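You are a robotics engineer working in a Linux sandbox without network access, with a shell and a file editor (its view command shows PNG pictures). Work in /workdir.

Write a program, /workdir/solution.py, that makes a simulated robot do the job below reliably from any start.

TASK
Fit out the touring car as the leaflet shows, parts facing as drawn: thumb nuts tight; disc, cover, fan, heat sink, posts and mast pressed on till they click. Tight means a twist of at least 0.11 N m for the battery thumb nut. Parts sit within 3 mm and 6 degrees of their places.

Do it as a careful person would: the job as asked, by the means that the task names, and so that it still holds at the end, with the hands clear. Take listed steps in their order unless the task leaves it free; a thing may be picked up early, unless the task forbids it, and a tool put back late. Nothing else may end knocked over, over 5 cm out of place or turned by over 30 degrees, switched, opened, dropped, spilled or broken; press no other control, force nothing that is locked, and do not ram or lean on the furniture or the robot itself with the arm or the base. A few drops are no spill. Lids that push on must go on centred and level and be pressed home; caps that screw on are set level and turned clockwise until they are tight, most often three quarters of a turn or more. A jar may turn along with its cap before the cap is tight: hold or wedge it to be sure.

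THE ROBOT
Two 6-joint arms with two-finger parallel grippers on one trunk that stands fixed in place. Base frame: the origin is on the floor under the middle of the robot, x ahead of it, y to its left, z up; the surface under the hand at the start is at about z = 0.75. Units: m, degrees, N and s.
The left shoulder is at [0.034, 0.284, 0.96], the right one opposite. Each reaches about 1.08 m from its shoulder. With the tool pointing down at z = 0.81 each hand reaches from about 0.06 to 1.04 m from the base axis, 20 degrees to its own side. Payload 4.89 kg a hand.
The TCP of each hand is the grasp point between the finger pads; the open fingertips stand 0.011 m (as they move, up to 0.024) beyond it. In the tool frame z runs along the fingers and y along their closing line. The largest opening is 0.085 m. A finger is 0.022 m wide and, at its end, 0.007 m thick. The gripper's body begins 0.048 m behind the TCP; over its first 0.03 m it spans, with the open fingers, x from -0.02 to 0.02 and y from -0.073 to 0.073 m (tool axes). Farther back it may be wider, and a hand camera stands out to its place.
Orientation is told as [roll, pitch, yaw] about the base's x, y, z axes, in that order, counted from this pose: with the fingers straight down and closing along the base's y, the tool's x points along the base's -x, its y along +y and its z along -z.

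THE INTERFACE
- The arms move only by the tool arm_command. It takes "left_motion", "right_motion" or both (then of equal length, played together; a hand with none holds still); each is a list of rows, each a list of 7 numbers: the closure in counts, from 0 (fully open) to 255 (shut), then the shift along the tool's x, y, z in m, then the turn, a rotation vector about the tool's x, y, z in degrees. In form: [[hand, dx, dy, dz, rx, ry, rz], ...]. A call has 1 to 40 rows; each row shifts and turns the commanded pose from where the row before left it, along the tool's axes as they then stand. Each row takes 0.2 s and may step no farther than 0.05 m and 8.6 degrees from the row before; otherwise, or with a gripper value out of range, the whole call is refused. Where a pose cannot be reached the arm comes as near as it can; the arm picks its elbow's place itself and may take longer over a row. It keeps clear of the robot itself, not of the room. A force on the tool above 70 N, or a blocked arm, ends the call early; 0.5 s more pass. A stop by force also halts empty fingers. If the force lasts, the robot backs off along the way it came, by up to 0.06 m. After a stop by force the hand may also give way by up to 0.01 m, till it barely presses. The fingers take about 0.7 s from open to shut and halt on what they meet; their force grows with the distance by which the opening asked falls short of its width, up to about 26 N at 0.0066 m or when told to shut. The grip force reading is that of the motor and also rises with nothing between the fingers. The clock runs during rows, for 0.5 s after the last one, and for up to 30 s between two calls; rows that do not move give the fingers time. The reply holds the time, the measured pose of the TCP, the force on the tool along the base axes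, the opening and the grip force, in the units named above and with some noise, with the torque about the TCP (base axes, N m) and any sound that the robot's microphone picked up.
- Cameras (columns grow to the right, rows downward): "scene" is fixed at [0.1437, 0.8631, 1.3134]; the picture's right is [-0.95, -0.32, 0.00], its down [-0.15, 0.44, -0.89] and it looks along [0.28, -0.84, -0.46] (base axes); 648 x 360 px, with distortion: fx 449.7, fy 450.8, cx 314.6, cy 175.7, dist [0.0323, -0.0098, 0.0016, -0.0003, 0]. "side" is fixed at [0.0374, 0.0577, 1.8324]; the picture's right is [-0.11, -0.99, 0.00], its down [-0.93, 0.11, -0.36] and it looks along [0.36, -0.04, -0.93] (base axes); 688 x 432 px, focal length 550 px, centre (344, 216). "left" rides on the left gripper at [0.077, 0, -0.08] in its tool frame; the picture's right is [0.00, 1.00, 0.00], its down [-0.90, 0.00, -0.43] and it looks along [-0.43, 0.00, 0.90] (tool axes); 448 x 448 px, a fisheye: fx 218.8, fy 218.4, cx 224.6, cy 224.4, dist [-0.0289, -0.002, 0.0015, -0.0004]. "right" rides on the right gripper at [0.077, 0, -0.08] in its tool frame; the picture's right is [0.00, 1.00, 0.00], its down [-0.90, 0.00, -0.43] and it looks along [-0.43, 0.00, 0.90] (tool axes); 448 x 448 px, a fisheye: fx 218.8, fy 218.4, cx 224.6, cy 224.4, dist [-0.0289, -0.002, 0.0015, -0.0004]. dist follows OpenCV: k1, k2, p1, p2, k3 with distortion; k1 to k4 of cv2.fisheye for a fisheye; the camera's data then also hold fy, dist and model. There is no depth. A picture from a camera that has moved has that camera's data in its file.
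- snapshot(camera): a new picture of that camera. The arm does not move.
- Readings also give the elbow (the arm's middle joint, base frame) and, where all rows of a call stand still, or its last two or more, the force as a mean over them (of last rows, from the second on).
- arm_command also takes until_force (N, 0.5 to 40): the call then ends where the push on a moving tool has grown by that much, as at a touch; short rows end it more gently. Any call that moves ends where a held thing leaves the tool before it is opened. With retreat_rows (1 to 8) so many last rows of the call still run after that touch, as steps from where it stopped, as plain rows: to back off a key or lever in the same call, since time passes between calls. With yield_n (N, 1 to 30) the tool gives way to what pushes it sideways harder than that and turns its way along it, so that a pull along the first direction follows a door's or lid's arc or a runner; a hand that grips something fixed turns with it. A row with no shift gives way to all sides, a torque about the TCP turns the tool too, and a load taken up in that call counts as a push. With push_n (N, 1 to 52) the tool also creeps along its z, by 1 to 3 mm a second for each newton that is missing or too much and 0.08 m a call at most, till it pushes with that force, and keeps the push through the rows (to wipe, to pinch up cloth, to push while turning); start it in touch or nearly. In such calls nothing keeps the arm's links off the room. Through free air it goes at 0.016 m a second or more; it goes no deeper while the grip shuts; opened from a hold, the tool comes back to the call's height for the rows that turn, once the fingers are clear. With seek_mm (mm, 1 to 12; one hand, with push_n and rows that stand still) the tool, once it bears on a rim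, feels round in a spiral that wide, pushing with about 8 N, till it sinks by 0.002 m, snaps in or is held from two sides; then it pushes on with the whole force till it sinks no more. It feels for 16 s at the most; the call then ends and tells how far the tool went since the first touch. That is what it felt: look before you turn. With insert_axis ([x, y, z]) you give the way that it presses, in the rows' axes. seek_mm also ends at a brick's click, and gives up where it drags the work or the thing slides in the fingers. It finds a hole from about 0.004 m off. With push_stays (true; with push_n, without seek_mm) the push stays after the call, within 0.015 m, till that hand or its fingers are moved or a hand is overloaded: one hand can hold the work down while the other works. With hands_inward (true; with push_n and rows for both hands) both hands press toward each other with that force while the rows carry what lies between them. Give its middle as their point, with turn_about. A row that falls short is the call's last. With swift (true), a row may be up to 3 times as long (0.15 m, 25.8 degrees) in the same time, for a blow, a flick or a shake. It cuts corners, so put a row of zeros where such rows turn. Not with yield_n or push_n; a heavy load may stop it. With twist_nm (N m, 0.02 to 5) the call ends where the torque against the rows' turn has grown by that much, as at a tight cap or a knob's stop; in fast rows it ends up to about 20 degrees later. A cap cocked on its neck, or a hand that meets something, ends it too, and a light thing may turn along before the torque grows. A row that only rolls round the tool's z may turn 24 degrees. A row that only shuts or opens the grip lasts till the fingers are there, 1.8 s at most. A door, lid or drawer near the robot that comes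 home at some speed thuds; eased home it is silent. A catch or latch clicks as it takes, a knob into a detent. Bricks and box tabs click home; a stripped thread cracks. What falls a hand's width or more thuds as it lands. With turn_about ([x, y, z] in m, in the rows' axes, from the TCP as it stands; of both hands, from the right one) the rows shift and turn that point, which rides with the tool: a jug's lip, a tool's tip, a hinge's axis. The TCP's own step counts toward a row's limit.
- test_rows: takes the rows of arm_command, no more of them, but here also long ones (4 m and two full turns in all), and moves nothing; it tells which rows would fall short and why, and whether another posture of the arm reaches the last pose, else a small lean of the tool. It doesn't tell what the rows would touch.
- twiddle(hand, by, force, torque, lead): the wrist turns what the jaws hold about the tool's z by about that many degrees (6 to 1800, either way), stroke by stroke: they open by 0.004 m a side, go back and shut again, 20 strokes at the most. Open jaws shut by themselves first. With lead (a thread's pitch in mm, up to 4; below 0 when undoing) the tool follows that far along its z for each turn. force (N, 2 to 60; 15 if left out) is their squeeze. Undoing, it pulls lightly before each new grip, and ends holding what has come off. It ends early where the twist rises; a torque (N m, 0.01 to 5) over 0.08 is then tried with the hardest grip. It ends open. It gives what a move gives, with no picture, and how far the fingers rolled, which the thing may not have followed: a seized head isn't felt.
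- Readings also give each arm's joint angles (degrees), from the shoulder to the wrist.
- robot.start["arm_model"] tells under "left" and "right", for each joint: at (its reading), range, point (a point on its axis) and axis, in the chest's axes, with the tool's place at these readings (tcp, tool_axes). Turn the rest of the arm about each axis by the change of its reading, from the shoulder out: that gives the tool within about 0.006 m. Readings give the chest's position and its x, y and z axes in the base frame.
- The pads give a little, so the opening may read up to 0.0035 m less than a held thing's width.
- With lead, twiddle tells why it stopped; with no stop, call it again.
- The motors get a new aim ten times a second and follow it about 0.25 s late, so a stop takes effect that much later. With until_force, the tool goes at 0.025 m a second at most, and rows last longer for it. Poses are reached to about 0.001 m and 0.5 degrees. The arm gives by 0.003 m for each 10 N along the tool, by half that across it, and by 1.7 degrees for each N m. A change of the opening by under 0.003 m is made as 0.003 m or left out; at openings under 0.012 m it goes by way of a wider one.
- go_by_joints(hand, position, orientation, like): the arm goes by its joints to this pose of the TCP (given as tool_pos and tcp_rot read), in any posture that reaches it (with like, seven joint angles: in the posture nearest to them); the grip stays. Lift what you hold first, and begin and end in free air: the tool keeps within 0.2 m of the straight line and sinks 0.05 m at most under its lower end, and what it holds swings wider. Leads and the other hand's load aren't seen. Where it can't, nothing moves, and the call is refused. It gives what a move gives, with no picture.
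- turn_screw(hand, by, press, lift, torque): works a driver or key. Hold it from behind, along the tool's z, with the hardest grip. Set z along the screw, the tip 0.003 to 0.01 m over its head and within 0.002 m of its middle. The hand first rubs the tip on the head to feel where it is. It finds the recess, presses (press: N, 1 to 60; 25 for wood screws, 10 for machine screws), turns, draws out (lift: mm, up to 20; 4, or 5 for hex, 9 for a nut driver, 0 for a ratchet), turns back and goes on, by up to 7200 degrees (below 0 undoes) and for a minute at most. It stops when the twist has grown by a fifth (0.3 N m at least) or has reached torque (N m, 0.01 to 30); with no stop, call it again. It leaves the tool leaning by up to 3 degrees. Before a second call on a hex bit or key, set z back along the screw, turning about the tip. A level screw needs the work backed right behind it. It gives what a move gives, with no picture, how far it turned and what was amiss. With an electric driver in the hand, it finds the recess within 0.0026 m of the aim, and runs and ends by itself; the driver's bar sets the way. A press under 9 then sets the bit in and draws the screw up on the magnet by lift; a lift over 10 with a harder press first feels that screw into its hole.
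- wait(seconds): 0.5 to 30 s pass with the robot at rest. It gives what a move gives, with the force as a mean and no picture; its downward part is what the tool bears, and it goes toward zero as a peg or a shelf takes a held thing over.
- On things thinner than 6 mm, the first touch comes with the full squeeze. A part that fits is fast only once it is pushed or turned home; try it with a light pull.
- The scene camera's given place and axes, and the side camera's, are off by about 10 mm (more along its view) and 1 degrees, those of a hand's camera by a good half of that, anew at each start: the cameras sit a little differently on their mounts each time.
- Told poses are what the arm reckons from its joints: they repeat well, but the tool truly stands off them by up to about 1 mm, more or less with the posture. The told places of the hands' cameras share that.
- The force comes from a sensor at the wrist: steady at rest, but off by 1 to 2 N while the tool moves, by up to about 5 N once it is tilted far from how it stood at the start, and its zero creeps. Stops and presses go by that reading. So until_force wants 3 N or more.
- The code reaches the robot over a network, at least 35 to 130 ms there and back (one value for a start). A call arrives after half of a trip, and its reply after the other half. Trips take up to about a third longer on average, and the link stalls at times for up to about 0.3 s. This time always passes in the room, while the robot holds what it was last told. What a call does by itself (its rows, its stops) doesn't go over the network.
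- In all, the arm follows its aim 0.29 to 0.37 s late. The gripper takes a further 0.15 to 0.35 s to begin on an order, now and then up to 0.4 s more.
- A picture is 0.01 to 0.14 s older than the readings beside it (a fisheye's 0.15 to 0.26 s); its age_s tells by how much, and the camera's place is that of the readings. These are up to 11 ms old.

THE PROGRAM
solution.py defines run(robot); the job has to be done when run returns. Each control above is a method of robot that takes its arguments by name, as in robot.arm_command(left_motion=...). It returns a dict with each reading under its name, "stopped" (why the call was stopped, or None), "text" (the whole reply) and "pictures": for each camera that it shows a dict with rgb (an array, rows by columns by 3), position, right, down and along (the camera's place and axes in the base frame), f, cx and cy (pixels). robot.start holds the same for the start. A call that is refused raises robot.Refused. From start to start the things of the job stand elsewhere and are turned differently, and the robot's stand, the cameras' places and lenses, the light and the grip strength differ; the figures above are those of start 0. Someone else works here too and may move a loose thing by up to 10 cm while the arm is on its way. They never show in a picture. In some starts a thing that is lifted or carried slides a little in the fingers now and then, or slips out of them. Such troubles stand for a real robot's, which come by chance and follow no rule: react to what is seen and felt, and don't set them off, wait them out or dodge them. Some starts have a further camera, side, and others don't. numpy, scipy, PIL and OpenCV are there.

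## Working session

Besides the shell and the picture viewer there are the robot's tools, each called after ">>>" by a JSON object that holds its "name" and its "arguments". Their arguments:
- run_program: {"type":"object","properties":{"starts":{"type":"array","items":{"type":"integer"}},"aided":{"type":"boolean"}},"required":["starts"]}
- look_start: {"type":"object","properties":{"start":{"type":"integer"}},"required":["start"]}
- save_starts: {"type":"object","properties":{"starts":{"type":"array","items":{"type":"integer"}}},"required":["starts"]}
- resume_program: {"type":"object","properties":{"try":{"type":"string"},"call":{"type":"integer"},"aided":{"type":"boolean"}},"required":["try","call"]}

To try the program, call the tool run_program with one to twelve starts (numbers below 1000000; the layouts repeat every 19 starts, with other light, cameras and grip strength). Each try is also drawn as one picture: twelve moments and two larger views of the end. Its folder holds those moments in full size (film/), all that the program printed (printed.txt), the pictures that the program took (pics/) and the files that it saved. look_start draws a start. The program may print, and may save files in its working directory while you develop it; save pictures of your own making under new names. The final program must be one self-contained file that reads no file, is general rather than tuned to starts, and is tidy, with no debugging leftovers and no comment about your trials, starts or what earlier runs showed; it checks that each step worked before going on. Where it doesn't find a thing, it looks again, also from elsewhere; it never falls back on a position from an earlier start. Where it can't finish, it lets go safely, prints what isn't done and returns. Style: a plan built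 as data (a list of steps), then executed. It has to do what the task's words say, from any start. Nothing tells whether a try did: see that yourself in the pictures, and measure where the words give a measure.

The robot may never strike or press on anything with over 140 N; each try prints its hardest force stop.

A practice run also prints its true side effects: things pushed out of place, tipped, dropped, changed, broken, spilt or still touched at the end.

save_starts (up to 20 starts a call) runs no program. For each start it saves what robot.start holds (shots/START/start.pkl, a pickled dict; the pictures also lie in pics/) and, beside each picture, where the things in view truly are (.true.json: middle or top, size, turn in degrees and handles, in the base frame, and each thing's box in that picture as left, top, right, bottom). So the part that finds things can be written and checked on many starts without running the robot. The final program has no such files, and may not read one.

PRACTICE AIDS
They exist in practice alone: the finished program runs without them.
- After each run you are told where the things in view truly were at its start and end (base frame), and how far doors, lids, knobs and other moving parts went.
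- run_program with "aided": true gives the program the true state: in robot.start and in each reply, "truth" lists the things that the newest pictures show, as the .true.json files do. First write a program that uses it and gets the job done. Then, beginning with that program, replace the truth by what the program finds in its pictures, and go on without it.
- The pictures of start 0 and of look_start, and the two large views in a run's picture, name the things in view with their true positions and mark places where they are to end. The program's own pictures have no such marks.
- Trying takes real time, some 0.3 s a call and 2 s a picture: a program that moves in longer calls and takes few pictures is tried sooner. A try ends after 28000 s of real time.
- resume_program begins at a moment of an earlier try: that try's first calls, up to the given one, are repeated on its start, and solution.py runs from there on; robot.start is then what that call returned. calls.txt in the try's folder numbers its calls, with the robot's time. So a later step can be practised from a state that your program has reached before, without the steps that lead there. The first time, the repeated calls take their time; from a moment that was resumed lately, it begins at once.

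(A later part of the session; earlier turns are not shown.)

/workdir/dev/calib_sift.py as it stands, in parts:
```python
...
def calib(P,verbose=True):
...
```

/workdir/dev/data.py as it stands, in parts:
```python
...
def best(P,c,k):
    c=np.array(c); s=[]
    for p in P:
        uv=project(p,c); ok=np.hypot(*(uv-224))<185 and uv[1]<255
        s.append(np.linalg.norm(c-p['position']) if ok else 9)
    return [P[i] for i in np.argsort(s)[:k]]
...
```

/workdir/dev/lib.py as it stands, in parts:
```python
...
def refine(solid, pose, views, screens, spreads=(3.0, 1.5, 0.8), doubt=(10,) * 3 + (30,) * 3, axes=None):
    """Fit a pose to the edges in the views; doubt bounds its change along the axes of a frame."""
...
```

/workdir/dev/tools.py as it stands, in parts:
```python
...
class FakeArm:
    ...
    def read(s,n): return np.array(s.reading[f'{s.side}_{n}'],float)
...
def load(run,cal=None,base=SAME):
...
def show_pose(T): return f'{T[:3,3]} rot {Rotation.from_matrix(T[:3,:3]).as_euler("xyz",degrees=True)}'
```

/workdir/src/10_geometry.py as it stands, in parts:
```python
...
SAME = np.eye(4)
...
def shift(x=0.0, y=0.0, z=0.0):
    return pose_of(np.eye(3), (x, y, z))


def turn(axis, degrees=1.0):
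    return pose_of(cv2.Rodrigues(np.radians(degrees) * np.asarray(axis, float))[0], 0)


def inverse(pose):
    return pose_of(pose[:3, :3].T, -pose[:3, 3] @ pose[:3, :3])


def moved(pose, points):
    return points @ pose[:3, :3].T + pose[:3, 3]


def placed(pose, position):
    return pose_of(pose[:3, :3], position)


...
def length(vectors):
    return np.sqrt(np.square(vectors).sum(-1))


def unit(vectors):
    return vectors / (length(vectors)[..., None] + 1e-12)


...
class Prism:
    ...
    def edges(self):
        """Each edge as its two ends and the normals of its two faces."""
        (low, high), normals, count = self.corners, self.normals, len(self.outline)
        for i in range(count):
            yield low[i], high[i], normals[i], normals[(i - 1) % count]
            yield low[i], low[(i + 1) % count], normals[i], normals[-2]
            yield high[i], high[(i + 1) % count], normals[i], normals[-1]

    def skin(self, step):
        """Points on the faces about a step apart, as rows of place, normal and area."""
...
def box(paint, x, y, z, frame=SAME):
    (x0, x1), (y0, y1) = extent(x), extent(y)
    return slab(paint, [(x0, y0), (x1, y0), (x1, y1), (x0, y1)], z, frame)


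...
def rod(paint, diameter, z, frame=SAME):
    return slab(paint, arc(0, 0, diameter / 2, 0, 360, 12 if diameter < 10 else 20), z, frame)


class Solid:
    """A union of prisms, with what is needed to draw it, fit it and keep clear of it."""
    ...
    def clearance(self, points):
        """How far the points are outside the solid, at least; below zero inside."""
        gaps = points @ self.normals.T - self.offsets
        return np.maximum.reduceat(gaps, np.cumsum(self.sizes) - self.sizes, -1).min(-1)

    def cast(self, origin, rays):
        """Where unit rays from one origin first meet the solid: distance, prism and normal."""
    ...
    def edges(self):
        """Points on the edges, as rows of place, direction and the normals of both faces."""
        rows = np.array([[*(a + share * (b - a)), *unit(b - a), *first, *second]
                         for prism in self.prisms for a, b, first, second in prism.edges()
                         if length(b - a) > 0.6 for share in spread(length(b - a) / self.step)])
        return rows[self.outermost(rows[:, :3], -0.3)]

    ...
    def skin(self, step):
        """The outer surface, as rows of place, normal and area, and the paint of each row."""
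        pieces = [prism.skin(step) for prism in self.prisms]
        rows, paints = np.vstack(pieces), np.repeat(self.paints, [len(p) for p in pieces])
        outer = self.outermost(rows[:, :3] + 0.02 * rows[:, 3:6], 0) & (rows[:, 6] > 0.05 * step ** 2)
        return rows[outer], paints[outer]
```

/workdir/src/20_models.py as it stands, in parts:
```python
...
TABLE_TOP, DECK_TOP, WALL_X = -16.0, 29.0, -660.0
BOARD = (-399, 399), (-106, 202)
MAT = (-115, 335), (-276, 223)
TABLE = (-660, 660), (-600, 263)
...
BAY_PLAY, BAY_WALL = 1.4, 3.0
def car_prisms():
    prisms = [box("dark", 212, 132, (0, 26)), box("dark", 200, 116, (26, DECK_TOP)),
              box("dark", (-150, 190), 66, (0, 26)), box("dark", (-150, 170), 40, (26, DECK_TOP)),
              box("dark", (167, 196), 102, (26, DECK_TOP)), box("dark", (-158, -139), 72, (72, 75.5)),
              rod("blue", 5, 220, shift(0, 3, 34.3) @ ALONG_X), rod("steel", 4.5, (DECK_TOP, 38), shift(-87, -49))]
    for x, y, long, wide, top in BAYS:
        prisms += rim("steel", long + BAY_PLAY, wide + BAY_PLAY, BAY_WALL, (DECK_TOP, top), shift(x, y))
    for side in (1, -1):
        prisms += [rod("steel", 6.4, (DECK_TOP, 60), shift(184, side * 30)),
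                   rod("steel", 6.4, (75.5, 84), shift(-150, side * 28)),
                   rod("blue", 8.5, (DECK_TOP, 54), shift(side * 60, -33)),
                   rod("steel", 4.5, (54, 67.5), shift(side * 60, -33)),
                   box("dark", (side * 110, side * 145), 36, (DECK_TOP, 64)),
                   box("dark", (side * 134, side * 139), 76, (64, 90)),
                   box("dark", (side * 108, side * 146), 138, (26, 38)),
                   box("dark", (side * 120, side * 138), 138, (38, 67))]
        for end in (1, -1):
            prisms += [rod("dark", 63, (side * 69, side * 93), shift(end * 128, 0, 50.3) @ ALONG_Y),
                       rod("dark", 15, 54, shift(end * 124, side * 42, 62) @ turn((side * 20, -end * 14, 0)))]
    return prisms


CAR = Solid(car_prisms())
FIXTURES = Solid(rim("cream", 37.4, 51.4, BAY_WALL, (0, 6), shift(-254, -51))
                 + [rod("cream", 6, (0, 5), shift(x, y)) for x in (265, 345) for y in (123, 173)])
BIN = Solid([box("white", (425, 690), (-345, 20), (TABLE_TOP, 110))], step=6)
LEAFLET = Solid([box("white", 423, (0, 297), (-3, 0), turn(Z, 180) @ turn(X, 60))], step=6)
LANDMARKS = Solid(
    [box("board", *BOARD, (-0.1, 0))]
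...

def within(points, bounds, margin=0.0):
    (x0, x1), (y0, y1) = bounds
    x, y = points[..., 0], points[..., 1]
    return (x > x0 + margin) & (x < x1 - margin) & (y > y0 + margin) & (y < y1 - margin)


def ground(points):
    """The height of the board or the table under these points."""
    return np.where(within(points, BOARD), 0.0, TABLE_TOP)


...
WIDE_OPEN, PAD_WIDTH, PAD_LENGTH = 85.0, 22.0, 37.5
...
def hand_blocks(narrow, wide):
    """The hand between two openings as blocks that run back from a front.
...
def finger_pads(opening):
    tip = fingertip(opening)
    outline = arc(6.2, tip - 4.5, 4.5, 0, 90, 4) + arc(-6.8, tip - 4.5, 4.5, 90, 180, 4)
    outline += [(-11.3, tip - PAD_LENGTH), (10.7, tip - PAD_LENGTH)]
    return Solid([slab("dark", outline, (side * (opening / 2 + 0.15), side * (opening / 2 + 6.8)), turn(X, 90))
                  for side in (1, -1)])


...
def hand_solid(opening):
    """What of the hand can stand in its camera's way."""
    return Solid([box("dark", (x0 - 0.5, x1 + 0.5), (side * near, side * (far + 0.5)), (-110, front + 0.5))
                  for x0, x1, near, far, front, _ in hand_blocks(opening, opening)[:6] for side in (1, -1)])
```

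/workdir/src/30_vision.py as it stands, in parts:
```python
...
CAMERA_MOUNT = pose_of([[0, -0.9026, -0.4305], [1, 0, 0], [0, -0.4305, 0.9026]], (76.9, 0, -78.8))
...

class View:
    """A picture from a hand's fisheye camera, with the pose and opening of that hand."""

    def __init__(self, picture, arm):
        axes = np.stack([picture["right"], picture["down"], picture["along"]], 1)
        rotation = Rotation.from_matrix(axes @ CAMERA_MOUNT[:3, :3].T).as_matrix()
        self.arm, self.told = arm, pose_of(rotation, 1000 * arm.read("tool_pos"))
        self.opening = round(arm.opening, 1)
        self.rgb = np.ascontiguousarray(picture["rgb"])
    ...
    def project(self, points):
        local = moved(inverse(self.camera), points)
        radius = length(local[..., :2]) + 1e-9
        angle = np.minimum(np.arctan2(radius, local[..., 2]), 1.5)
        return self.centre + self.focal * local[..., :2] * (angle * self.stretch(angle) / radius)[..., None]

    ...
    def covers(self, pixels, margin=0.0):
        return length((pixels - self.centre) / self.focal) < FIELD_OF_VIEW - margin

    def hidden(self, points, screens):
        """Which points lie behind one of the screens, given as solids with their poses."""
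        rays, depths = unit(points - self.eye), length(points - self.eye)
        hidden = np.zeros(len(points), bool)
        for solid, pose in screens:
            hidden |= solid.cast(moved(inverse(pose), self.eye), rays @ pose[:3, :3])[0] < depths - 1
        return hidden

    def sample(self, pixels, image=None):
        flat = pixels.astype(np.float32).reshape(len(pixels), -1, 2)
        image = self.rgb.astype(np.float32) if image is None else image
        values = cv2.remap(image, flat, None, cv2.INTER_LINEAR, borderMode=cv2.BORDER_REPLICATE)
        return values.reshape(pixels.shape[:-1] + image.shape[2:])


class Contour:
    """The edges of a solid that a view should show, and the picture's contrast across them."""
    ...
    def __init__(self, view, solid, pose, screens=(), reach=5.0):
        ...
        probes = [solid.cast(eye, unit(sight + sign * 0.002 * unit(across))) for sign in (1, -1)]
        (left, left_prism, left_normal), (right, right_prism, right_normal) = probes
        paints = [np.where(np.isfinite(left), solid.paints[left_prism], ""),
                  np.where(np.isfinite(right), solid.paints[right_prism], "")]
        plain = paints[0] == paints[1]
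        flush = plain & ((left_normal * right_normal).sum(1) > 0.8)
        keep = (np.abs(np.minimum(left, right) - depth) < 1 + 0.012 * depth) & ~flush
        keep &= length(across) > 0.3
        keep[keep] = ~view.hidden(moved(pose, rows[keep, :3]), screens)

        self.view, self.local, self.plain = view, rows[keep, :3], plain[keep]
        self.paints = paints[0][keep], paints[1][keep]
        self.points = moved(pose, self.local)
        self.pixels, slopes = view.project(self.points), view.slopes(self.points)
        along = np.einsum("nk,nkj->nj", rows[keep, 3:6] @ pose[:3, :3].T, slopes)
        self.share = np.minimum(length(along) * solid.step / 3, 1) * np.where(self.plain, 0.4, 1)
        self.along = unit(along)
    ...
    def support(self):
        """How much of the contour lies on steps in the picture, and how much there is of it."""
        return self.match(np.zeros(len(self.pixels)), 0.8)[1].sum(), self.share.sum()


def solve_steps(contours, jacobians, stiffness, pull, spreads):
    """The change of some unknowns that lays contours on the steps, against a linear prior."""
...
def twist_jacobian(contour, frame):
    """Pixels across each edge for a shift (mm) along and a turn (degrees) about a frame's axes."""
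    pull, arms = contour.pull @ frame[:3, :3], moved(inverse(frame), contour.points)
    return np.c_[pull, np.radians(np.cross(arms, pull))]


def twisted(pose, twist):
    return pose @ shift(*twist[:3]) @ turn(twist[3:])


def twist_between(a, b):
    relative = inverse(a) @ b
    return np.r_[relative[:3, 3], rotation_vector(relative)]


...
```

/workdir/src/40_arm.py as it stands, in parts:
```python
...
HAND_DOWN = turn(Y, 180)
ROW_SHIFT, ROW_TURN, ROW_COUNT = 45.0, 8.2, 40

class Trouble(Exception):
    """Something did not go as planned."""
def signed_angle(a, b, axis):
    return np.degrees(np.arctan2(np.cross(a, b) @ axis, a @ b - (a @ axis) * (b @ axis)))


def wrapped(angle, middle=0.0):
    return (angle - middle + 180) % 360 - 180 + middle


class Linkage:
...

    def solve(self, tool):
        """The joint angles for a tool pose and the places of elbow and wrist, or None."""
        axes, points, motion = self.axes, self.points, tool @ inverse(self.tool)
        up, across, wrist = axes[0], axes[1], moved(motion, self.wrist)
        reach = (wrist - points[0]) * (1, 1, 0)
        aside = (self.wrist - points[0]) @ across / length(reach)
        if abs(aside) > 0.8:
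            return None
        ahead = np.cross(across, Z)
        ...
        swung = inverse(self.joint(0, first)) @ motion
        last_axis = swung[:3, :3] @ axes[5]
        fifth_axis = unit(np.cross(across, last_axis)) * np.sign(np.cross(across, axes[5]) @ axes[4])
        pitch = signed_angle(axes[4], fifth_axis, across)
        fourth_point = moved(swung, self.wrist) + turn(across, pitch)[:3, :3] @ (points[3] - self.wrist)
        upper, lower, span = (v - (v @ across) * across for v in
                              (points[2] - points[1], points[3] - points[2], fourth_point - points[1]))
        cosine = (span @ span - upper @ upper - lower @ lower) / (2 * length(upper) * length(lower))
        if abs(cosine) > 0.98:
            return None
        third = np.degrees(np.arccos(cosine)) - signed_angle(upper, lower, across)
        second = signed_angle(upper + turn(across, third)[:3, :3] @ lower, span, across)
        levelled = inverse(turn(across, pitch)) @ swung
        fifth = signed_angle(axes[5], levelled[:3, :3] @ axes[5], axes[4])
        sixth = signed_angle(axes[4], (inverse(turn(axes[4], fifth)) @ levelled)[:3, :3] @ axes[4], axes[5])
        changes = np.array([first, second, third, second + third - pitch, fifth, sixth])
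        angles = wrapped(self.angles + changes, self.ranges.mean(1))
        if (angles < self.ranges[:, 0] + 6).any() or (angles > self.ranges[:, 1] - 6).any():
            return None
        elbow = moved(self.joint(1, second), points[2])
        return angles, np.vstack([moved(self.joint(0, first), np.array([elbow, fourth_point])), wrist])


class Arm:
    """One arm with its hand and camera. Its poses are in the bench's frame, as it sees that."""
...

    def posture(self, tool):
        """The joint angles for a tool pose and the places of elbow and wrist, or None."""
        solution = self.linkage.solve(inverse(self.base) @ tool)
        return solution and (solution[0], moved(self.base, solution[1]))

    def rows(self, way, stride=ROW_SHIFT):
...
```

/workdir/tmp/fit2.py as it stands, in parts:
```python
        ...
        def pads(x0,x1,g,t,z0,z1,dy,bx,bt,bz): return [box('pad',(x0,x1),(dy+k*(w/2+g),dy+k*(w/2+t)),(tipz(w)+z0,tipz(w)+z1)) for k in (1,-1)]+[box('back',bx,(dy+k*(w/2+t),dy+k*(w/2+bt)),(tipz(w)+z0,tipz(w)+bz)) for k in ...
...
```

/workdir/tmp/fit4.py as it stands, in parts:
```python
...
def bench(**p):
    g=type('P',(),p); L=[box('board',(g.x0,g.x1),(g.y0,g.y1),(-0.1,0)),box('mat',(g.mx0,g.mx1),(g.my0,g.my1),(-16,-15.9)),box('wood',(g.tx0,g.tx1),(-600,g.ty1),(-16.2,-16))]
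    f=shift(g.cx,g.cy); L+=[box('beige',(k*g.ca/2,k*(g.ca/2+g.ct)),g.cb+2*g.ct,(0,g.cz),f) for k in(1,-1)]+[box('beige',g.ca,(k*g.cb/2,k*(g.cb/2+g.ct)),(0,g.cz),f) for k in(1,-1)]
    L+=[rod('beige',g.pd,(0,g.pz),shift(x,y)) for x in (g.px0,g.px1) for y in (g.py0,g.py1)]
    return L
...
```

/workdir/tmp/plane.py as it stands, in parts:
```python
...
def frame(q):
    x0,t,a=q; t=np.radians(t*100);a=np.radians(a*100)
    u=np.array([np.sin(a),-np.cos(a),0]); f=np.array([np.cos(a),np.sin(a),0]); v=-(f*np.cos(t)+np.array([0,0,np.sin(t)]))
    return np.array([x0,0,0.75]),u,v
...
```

View /workdir/tmp/a.png

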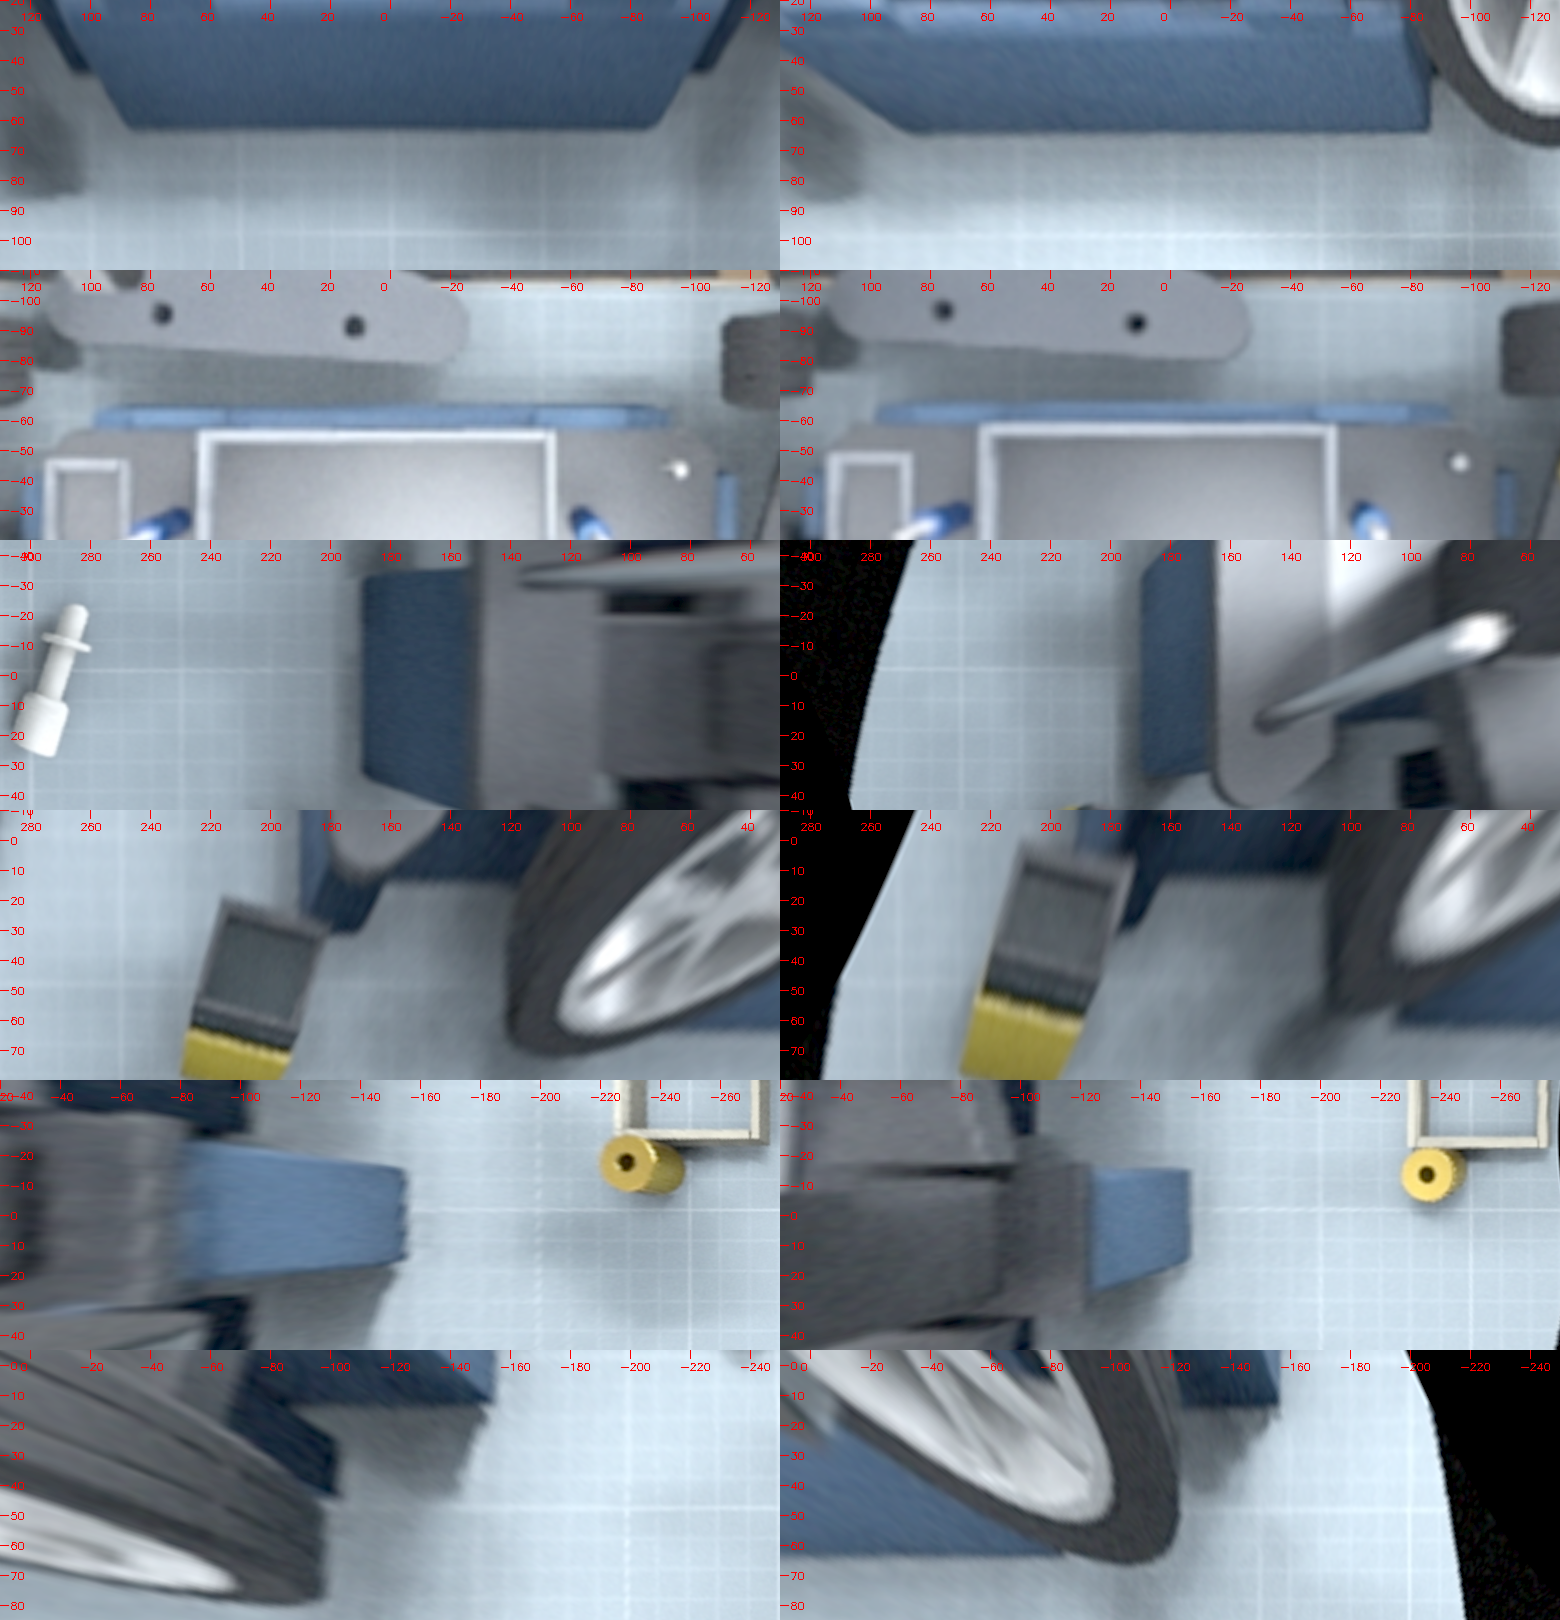

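```bash
cd /workdir; python3 - <<'E'
s=open('src/20_models.py').read()
old=s[s.index('    prisms = [box("dark", 212'):s.index('              box("dark", (167, 196)')]
new='''    prisms = [box("stand", 174, 126, (0, DECK_TOP)), box("stand", (-156, 190), 30, (0, 26)),
              box("stand", (170, 190), 66, (0, 26)),
              box("dark", 200, 116, (26, DECK_TOP)), box("dark", (-156, 170), 46, (26, DECK_TOP)),
'''
s=s.replace(old,new)
s=s.replace('''            prisms += [rod("dark", 63,''','''            prisms += [box("stand", (end * 99, end * 106), (side * 26, side * 44), (0, DECK_TOP)),
                       rod("dark", 63,''')
s=s.replace('CAR = Solid(car_prisms())','CAR = Solid(car_prisms(), step=2)')
open('src/20_models.py','w').write(s)
s=open('src/10_geometry.py').read()
s=s.replace('''        return rows[outer], paints[outer]
''','''        return rows[outer], paints[outer]

    @cached_property
    def cloud(self):
        return np.vstack([self.edges[:, :3], self.skin(self.step)[0][:, :3]])
''')
open('src/10_geometry.py','w').write(s)
E
cat > src/50_planning.py <<'E'
# ---------------------------------------------------------------------------------------------
# Keeping clear: the scene as points, routes and viewpoints
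# ---------------------------------------------------------------------------------------------

CLOUD_LEVELS = (0, 48, 1.5), (48, 115, 4.0), (115, 330, 10.0)
ARM_RADIUS = 68.0


@dataclass(eq=False)
class Part:
    """One part, where it was last seen, and the seat that it has been fitted to."""
    kind: Kind
    pose: np.ndarray = None
    seat: object = None

    @property
    def place(self):
        return self.pose[:3, 3]


@dataclass
class Scene:
    parts: list
    leaflet: np.ndarray = None

    def things(self, without=None):
        """Everything that stands on the bench, as solids with their poses."""
        fixed = [(CAR, SAME), (FIXTURES, SAME), (BIN, SAME), (LEAFLET, self.leaflet)]
        loose = [(part.kind.solid, part.pose) for part in self.parts if part is not without]
        return [(solid, pose) for solid, pose in fixed + loose if pose is not None]

    def cloud(self, centre, without=None, levels=CLOUD_LEVELS):
        """Points on the bench and its things, the sparser the farther they are from a centre."""
        (x0, x1), (y0, y1) = BOARD
        points = [moved(pose, solid.cloud) for solid, pose in self.things(without)]
        points += [np.linspace((*a, 0), (*b, 0), 600) for a, b in
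                   (((x0, y0), (x1, y0)), ((x0, y1), (x1, y1)), ((x0, y0), (x0, y1)), ((x1, y0), (x1, y1)))]
        points, chosen = np.vstack(points), []
        for near, far, step in levels:
            steps = np.arange(-far, far, step)
            floor = centre + np.stack(np.meshgrid(steps, steps, [0]), -1).reshape(-1, 3)
            floor[:, 2] = ground(floor)
            ring = np.vstack([points, floor])
            distance = length(ring - centre)
            ring = ring[(distance >= near) & (distance < far)]
            chosen.append(ring[np.unique(np.floor(ring / step) @ (1, 2e3, 4e6), return_index=True)[1]])
        return np.vstack(chosen).astype(np.float32)


def headroom(tool, cloud, blocks, margin):
    """How far the hand can advance from a pose before it comes within a margin of a cloud."""
    x, y, z = moved(inverse(tool).astype(np.float32), cloud).T
    y, least = np.abs(y), np.inf
    near = (np.abs(x) < 115) & (y < 90)
    x, y, z = x[near], y[near], z[near]
    for x0, x1, y0, y1, front, extra in blocks.tolist():
        room = margin + extra
        inside = (x > x0 - room) & (x < x1 + room) & (y > y0 - room) & (y < y1 + room)
        least = min(least, z[inside].min(initial=np.inf) - front - min(margin, 1 + margin ** 2 / 12) - extra)
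    return least


def lean_of(tool):
    """The tilt that takes a hand from pointing straight down to this pose, as a rotation vector."""
    axis = np.cross(-Z, tool[:3, 2])
    return unit(axis) * np.degrees(np.arctan2(length(axis), -tool[2, 2]))


def spin_of(tool):
    return signed_angle(-X, (turn(lean_of(tool), -1) @ tool)[:3, 0], Z)


def hand_pose(place, spin, lean=(0, 0, 0)):
    return placed(turn(lean) @ turn(Z, spin) @ HAND_DOWN, place)


def raised(pose, height):
    return shift(z=height) @ pose


def sweep(start, end, spin):
    """Poses from one to another, close together, the hand spinning by so many degrees."""
    leans, first = np.array([lean_of(start), lean_of(end)]), spin_of(start)
    count = max(length(end[:3, 3] - start[:3, 3]) / 22, np.hypot(spin, length(leans[1] - leans[0])) / 8, 1)
    return [hand_pose(start[:3, 3] + share * (end - start)[:3, 3], first + share * spin,
                      leans[0] + share * (leans[1] - leans[0]))
            for share in np.linspace(0, 1, int(np.ceil(count)) + 1)[1:]]


class Planner:
    """Finds poses and ways for one arm that keep it off the scene, the wall and the other arm."""

    def __init__(self, scene, arm, other):
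        self.scene, self.arm, self.other = scene, arm, other

    def joints(self, tool, beside=None):
        """The joint angles for a pose in which the arm's links are free, or None."""
        posture = self.arm.posture(tool)
        if posture is None:
            return None
        angles, (elbow, forearm, wrist) = posture
        links = np.vstack([np.linspace(elbow, forearm, 5), (forearm + wrist) / 2, wrist])
        gaps = [links[:, 0] - WALL_X, links[:, 2] - 40, BIN.clearance(links),
                TRUNK.clearance(moved(inverse(self.arm.base), links))]
        if self.scene.leaflet is not None:
            gaps.append(LEAFLET.clearance(moved(inverse(self.scene.leaflet), links)))
        if beside is not None:
            gaps.append(length(np.vstack([links, tool[:3, 3]])[:, None] - beside) - ARM_RADIUS)
        return angles if min(gap.min() for gap in gaps) > ARM_RADIUS else None

    def other_links(self):
        tool = self.other.tool
        elbow, forearm, wrist = self.other.posture(tool, slack=-5)[1]
        return np.vstack([np.linspace(elbow, forearm, 5), np.linspace(wrist, tool[:3, 3], 4),
                          (tool @ self.other.mount)[:3, 3]])

    def route(self, goal, load=None):
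        """The lowest free way to a pose. A load is a part with the hand's pose in its frame."""
        start, blocks = self.arm.tool, hand_blocks(self.arm.opening, self.arm.opening)
        if load:
            corners = moved(inverse(load[1]), load[0].kind.solid.corners)
            low, high = corners.min(0), corners.max(0)
            blocks = np.vstack([blocks, (low[0], high[0], 0, max(-low[1], high[1]), high[2], 0)])
        middle = (start[:3, 3] + goal[:3, 3]) / 2
        reach = length(goal[:3, 3] - middle) + 330
        cloud = self.scene.cloud(middle, load and load[0], [(0, reach, 7.0)])
        beside, first, last = self.other_links(), self.arm.posture(start, slack=-5)[0], self.joints(goal)
        if last is None:
            raise Trouble("the pose is out of reach")
        expected = (last - first) @ (self.arm.linkage.axes[:, 2] * (1, 0, 0, 0, 0, 1))
        spin = wrapped(spin_of(goal) - spin_of(start), expected)

        def free(way):
            for pose in way:
                away = min(length(pose[:3, 3] - end[:3, 3]) for end in (start, goal))
                if away > 3 and (self.joints(pose, beside) is None
                                 or headroom(pose, cloud, blocks, min(10, away / 3)) < 0):
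                    return False
            return True

        direct = sweep(start, goal, spin)
        if free(direct):
            return direct
        for rise, inward in sorted(product(range(0, 280, 20), (0, 70, 150)), key=sum):
            height = min(start[2, 3], goal[2, 3]) + rise
            up, over = (shift(0, inward * (end[1, 3] < 60), max(height - end[2, 3], 0)) @ end for end in (start, goal))
            legs = sweep(start, up, 0), sweep(up, over, spin), sweep(over, goal, 0)
            if all(map(free, legs[::-1])):
                return sum(legs, [])
        raise Trouble("there is no free way")

    def effort(self, tool, angles, since):
        """What it takes to get to a pose from some joint angles, in about seconds."""
        return np.abs(angles - since).max() / 40 + length(tool[:3, 3] - self.arm.tool[:3, 3]) / 400

    def viewpoints(self, target, size, nearest, slants=(20, 42)):
        """Hand poses that show a ball of some size, with the share of it in sight and the line of sight."""
        cloud, things = self.scene.cloud(target, levels=[(0, 130, 5.0), (130, 430, 10.0)]), self.scene.things()
        screens = [(solid, pose) for solid, pose in things if length(pose[:3, 3] - target) > size]
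        screens += [(CAR, SAME)] * (length(target) <= size)
        blocks, beside = hand_blocks(WIDE_OPEN, WIDE_OPEN), self.other_links()
        sight, found = turn(Y, -18)[:3, 2], []
        spots = target + size * np.array([0 * X, X / 2, -X / 2, Y / 2, -Y / 2])
        for spin, slant in product(range(0, 360, 30), slants):
            facing = turn(Z, spin) @ HAND_DOWN @ turn(Y, 18 - slant)
            for distance in nearest + np.array([0, 18, 40, 70, 110]):
                tool = placed(facing, target - facing[:3, :3] @ (distance * sight + CAMERA_MOUNT[:3, 3]))
                angles = self.joints(tool, beside) if headroom(tool, cloud, blocks, 9) > 3 else None
                if angles is not None:
                    eye = (tool @ CAMERA_MOUNT)[:3, 3]
                    found.append(Viewpoint(tool, angles, eye, 1 - hidden(eye, spots, screens).mean()))
                    break
        return found


@dataclass
class Viewpoint:
    tool: np.ndarray
    angles: np.ndarray
    eye: np.ndarray
    in_sight: float


E
python3 - <<'E'
s=open('/workdir/src/30_vision.py').read()
old=s[s.index('    def hidden(self'):s.index('    def sample(')]
s=s.replace(old,'')
s=s.replace('''class View:''','''def hidden(eye, points, screens):
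    """Which points lie behind one of the screens, given as solids with their poses."""
    rays, depths = unit(points - eye), length(points - eye)
    behind = np.zeros(len(points), bool)
    for solid, pose in screens:
        behind |= solid.cast(moved(inverse(pose), eye), rays @ pose[:3, :3])[0] < depths - 1
    return behind


class View:''')
s=s.replace('~view.hidden(moved(pose, rows[keep, :3]), screens)','~hidden(view.eye, moved(pose, rows[keep, :3]), screens)')
open('/workdir/src/30_vision.py','w').write(s)
s=open('/workdir/src/40_arm.py').read()
s=s.replace('def solve(self, tool):','def solve(self, tool, slack):').replace('''        if (angles < self.ranges[:, 0] + 6).any() or (angles > self.ranges[:, 1] - 6).any():''','''        if (angles < self.ranges[:, 0] + slack).any() or (angles > self.ranges[:, 1] - slack).any():''')
s=s.replace('def posture(self, tool):','def posture(self, tool, slack=6):').replace('@ tool)\n        return solution','@ tool, slack)\n        return solution')
s=s.replace("if abs(cosine) > 0.98:","if abs(cosine) > 0.99 - slack / 500:")
s=s.replace('ROW_SHIFT, ROW_TURN','TRUNK = Solid([box("dark", (-200, 150), 1100, (0, 960))])\nROW_SHIFT, ROW_TURN',1)
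open('/workdir/src/40_arm.py','w').write(s)
E
cat > src/55_calibration.py <<'E'
# ---------------------------------------------------------------------------------------------
# Finding the bench, and how each camera sits on its hand
# ---------------------------------------------------------------------------------------------

BOARD_HEIGHT = 766.0


def plan_grid(xs, ys, z):
    return np.stack(np.meshgrid(xs, ys, [z], indexing="ij"), -1)[:, :, 0]


def rough_bench(views, step=6.0):
    """The bench's pose in the base frame: where a blue board on a wooden table fits the views best."""
    grid = plan_grid(np.arange(-500, 1700, step), np.arange(-1100, 1100, step), BOARD_HEIGHT)
    blueness = np.zeros(grid.shape[:2], np.float32)
    for view in views:
        pixels = view.project(grid)
        colours = view.sample(pixels)
        brightness = colours.mean(-1)
        tint = (colours[..., 2] - colours[..., 0]) / (3 * brightness + 60)
        seen = view.covers(pixels, 0.02) & (brightness > 0.5 * np.percentile(view.rgb, 75))
        blueness += seen * np.clip((tint + 0.05) / 0.08, -1, 1)
    reach, fits = np.arange(-600, 600, step), []
    for heading in np.arange(0, 360, 1.5):
        local = moved(turn(Z, -heading), plan_grid(reach, reach, 0))
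        wood = within(local, ((-520, 420), (-230, TABLE[1][1]))) & ~within(local, MAT)
        board = within(local, BOARD) & ~within(local, ((-160, 200), (-110, 95)))
        pattern = (1.0 * board - (wood & ~within(local, BOARD))).astype(np.float32)
        _, score, _, (j, i) = cv2.minMaxLoc(cv2.matchTemplate(blueness, pattern, cv2.TM_CCORR))
        fits.append((score, heading, i, j))
    _, heading, i, j = max(fits)
    return placed(turn(Z, heading), grid[i, j] + (600, 600, 0))


def calibrate(arm, views, stages):
    """Fit an arm's view of the bench and its camera's mount to the landmarks and its finger pads."""
    stiffness = np.diag(1 / np.square([5, 5, 5, 0.8, 0.8, 0.8, 40, 40, 10, 0.3, 0.3, 5]))
    first_base = arm.base
    for solid, spread_px, with_pads in stages:
        contours, jacobians = [], []
        for view in views:
            contour = Contour(view, solid, SAME, [(hand_solid(view.opening), view.tool), (WHEELS, SAME)],
                              2 * spread_px + 1)
            contours.append(contour)
            jacobians.append(np.c_[-twist_jacobian(contour, view.camera), twist_jacobian(contour, SAME)])
            if with_pads:
                contour = Contour(view, finger_pads(view.opening), view.tool, (), 2 * spread_px + 1)
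                contours.append(contour)
                jacobians.append(np.pad(-twist_jacobian(contour, view.camera), ((0, 0), (0, 6))))
        pull = stiffness @ np.r_[twist_between(arm.mount, CAMERA_MOUNT),
                                 twist_between(inverse(arm.base), inverse(first_base))]
        change, _ = solve_steps(contours, jacobians, stiffness, pull, spread_px * np.array([1, 0.8, 0.7, 0.7]))
        arm.mount, arm.base = twisted(arm.mount, change[:6]), inverse(twisted(inverse(arm.base), change[6:]))
    found, total = np.sum([contour.support() for contour in contours], 0)
    return found / total


E
python3 - <<'E'
s=open('/workdir/src/20_models.py').read()
old=s[s.index('LANDMARKS = Solid('):s.index('def within')]
new='''BOARD_TOP = Solid([box("board", *BOARD, (-0.1, 0))], step=6)
BAY_TOPS = Solid(
    [box(paint, long + BAY_PLAY + grow, wide + BAY_PLAY + grow, (top - 0.1, top + lift), shift(x, y))
     for x, y, long, wide, top in BAYS for paint, grow, lift in (("steel", 2 * BAY_WALL, 0), ("dark", 0, 0.02))],
    step=3)
WHEELS = Solid([prism for prism in CAR.prisms if prism.corners[..., 2].max() > 62])


'''
open('/workdir/src/20_models.py','w').write(s.replace(old,new))
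E
cat > tmp/t.py <<'E'
from tools import *
B=pickle.load(open('tmp/bench.pkl','rb'))
for i in range(19):
    class R: start=pickle.load(open(f'shots/{i}/start.pkl','rb'))
    V=[View(R.start['pictures'][h],Arm(R,h)) for h in('left','right')]
    t=time.time(); T=rough_bench(V); print(i,show_pose(T),B[i][:2]-T[:2,3],time.time()-t)
    if i in (0,11):
        V=[v for v in load(f'006_start{i}',None,inverse(T)) if v.tag=='calib']
        C=pickle.load(open(f'runs/{"007_start0" if i==0 else "006_start11"}/calib.pkl','rb'))
        for h in('left','right'):
            vs=[v for v in V if v.side==h][::2]; a=vs[0].arm; print(h,len(vs),np.r_[1000*C[h][:3],np.degrees(C[h][3:])])
            for st in ([(BOARD_TOP,s,False) for s in (9,6,3,1.5)],[(BAY_TOPS,s,True) for s in (1.5,1,.8)]):
                q=calibrate(a,vs,st); print('   ',round(q,2),twist_between(CAMERA_MOUNT,a.mount),show_pose(inverse(a.base)))
E
time ./py tmp/t.py
```

```text
0 [550.  22. 766.] rot [ 0.   0.  88.5] [-6.8  3. ] 1.0321476459503174
left 6 [-5.41 -6.51 -4.    0.32  0.04  0.39]
    0.72 [-4.6  -6.8  -3.11  0.29 -0.1   0.54] [543.64  24.5  764.77] rot [ 0.16 -0.   89.81]
    0.79 [-5.97 -6.4  -3.99  0.32  0.18  0.36] [543.24  24.93 765.75] rot [ 0.04 -0.04 90.1 ]
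right 6 [-1.45  5.49  0.5  -0.41  0.46  0.68]
    0.73 [-0.61  5.83  1.19 -0.37  0.35  0.64] [543.    24.28 764.92] rot [ 0.24 -0.   89.96]
    0.82 [-2.02  5.75  0.62 -0.36  0.64  0.59] [542.67  24.84 765.8 ] rot [ 0.14  0.08 90.08]
1 [598.  22. 766.] rot [ 0.  0. 90.] [  8.95 -14.69] 0.9909632205963135
2 [640.  22. 766.] rot [ 0.  0. 90.] [ 13.91 -22.35] 0.9302661418914795
3 [688. -50. 766.] rot [ 0.  0. 90.] [16.35  5.1 ] 1.0631482601165771
4 [688. -26. 766.] rot [ 0.  0. 90.] [  9.62 -25.93] 1.0457894802093506
5 [688. -32. 766.] rot [ 0.  0. 90.] [11.41 12.83] 1.0239839553833008
6 [592.  70. 766.] rot [ 0.  0. 90.] [10.25  1.52] 1.0430595874786377
7 [694. -32. 766.] rot [ 0.  0. 90.] [ 14.05 -15.8 ] 1.0456676483154297
8 [592. -80. 766.] rot [ 0.  0. 90.] [ 1.2  -6.03] 1.0473825931549072
9 [562.  22. 766.] rot [ 0.   0.  88.5] [-7.58  0.35] 1.0439772605895996
10 [ 694. -122.  766.] rot [ 0.  0. 90.] [-4.55 -7.63] 1.0279300212860107
11 [538.  76. 766.] rot [ 0.  0. 90.] [ 8.89 -6.52] 0.9986143112182617
left 6 [-4.75  0.7   3.41 -0.85  0.33 -0.5 ]
    0.69 [-4.24  0.83  2.79 -0.91  0.32 -0.7 ] [542.77  74.35 764.58] rot [ 0.1   0.01 90.21]
    0.71 [-4.94  1.03  2.48 -0.87  0.36 -0.41] [542.97  75.29 764.85] rot [ 0.47 -0.17 89.97]
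right 6 [ 3.02 -0.03  3.62 -0.52 -0.37 -0.4 ]
    0.75 [ 3.42  0.23  2.58 -0.57 -0.42 -0.22] [543.61  73.49 764.81] rot [-0.03 -0.15 89.88]
    0.82 [ 2.57  0.37  2.06 -0.55 -0.23 -0.38] [543.29  74.89 765.37] rot [-0.07 -0.05 90.06]
12 [694. -80. 766.] rot [ 0.  0. 90.] [ 5.2  15.75] 1.0336003303527832
13 [688.  76. 766.] rot [ 0.   0.  91.5] [ 19.09 -15.05] 1.0376691818237305
14 [544. -32. 766.] rot [ 0.  0. 90.] [-7.74 -2.39] 1.024090051651001
15 [652. -32. 766.] rot [ 0.  0. 90.] [ -2.54 -12.73] 1.0358915328979492
16 [640.  76. 766.] rot [ 0.  0. 90.] [ -6.12 -13.58] 1.0961027145385742
17 [694.  70. 766.] rot [ 0.  0. 90.] [8.45 2.76] 1.0802760124206543
18 [592.  70. 766.] rot [ 0.  0. 90.] [ 1.36 -6.51] 1.0752854347229004
real	0m21.422s
user	0m21.070s
sys	0m0.226s
```

```bash
cd /workdir; python3 - <<'E'
s=open('src/55_calibration.py').read()
old=s[s.index('def calibrate('):]
new='''def calibrate(arm, views, solids, spreads):
    """Fit an arm's view of the bench and its camera's mount; tell what share of the edges agree."""
    stiffness = np.diag(1 / np.square([5, 5, 5, 0.8, 0.8, 0.8, 40, 40, 3, 0.02, 0.02, 5]))
    for spread_px in spreads:
        contours, jacobians, reach = [], [], 2 * spread_px + 1
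        for view in views:
            for solid in solids:
                contour = Contour(view, solid, SAME, [view.hand, (WHEELS, SAME)], reach)
                contours.append(contour)
                jacobians.append(np.c_[-twist_jacobian(contour, view.camera), twist_jacobian(contour, SAME)])
        for view in views[:6] * (spread_px < 2):
            contour = Contour(view, finger_pads(view.opening), view.tool, (), reach)
            contours.append(contour)
            jacobians.append(np.pad(-twist_jacobian(contour, view.camera), ((0, 0), (0, 6))))
        bench = inverse(arm.base)
        level = placed(turn(Z, signed_angle(X, bench[:3, 0], Z)), (*bench[:2, 3], BOARD_HEIGHT))
        pull = stiffness @ np.r_[twist_between(arm.mount, CAMERA_MOUNT), twist_between(bench, level)]
        change, _ = solve_steps(contours, jacobians, stiffness, pull, spread_px * np.array([1, 0.8, 0.7, 0.7]))
        arm.mount, arm.base = twisted(arm.mount, change[:6]), inverse(twisted(bench, change[6:]))
    found, total = np.sum([contour.support() for contour in contours], 0)
    return found / total


def find_leaflet(views):
    """The pose of the leaflet on its stand behind the board: a white sheet on a darker table."""
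    def border(inset):
        corners = np.array([(inset - 211.5, 200), (inset - 211.5, inset), (211.5 - inset, inset), (211.5 - inset, 200)])
        flat = np.vstack([np.linspace(a, b, 14) for a, b in zip(corners, corners[1:])])
        return moved(LEAFLET.prisms[0].frame, np.c_[flat, 0 * flat[:, 0]])

    poses = np.array([shift(x, y, TABLE_TOP + 3) @ turn(Z, heading) for x, y, heading in
                      product(range(-240, 240, 12), range(-330, -110, 8), range(-36, 37, 3))])
    scores = np.zeros(len(poses))
    for view in views:
        paleness = view.rgb.min(2).astype(np.float32)
        paleness = cv2.blur(np.minimum(paleness / np.percentile(paleness, 95), 1), (5, 5))
        inner, outer = (view.project(border(inset) @ poses[:, :3, :3].transpose(0, 2, 1) + poses[:, None, :3, 3])
                        for inset in (12, -12))
        scores += ((view.sample(inner, paleness) - view.sample(outer, paleness)) * view.covers(outer, 0.03)).sum(1)
    return refine(LEAFLET, poses[scores.argmax()], views, lambda view: [view.hand, (CAR, SAME)], (5, 3, 1.5),
                  (20, 20, 0.3, 0.1, 0.1, 5))


E
E
python3 - <<'E'
import os
os.chdir('/workdir')
E
```

```text
  File "<stdin>", line 3
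    new='''def calibrate(arm, views, solids, spreads):
        ^
SyntaxError: unterminated triple-quoted string literal (detected at line 45)
bash: E: command not found
```

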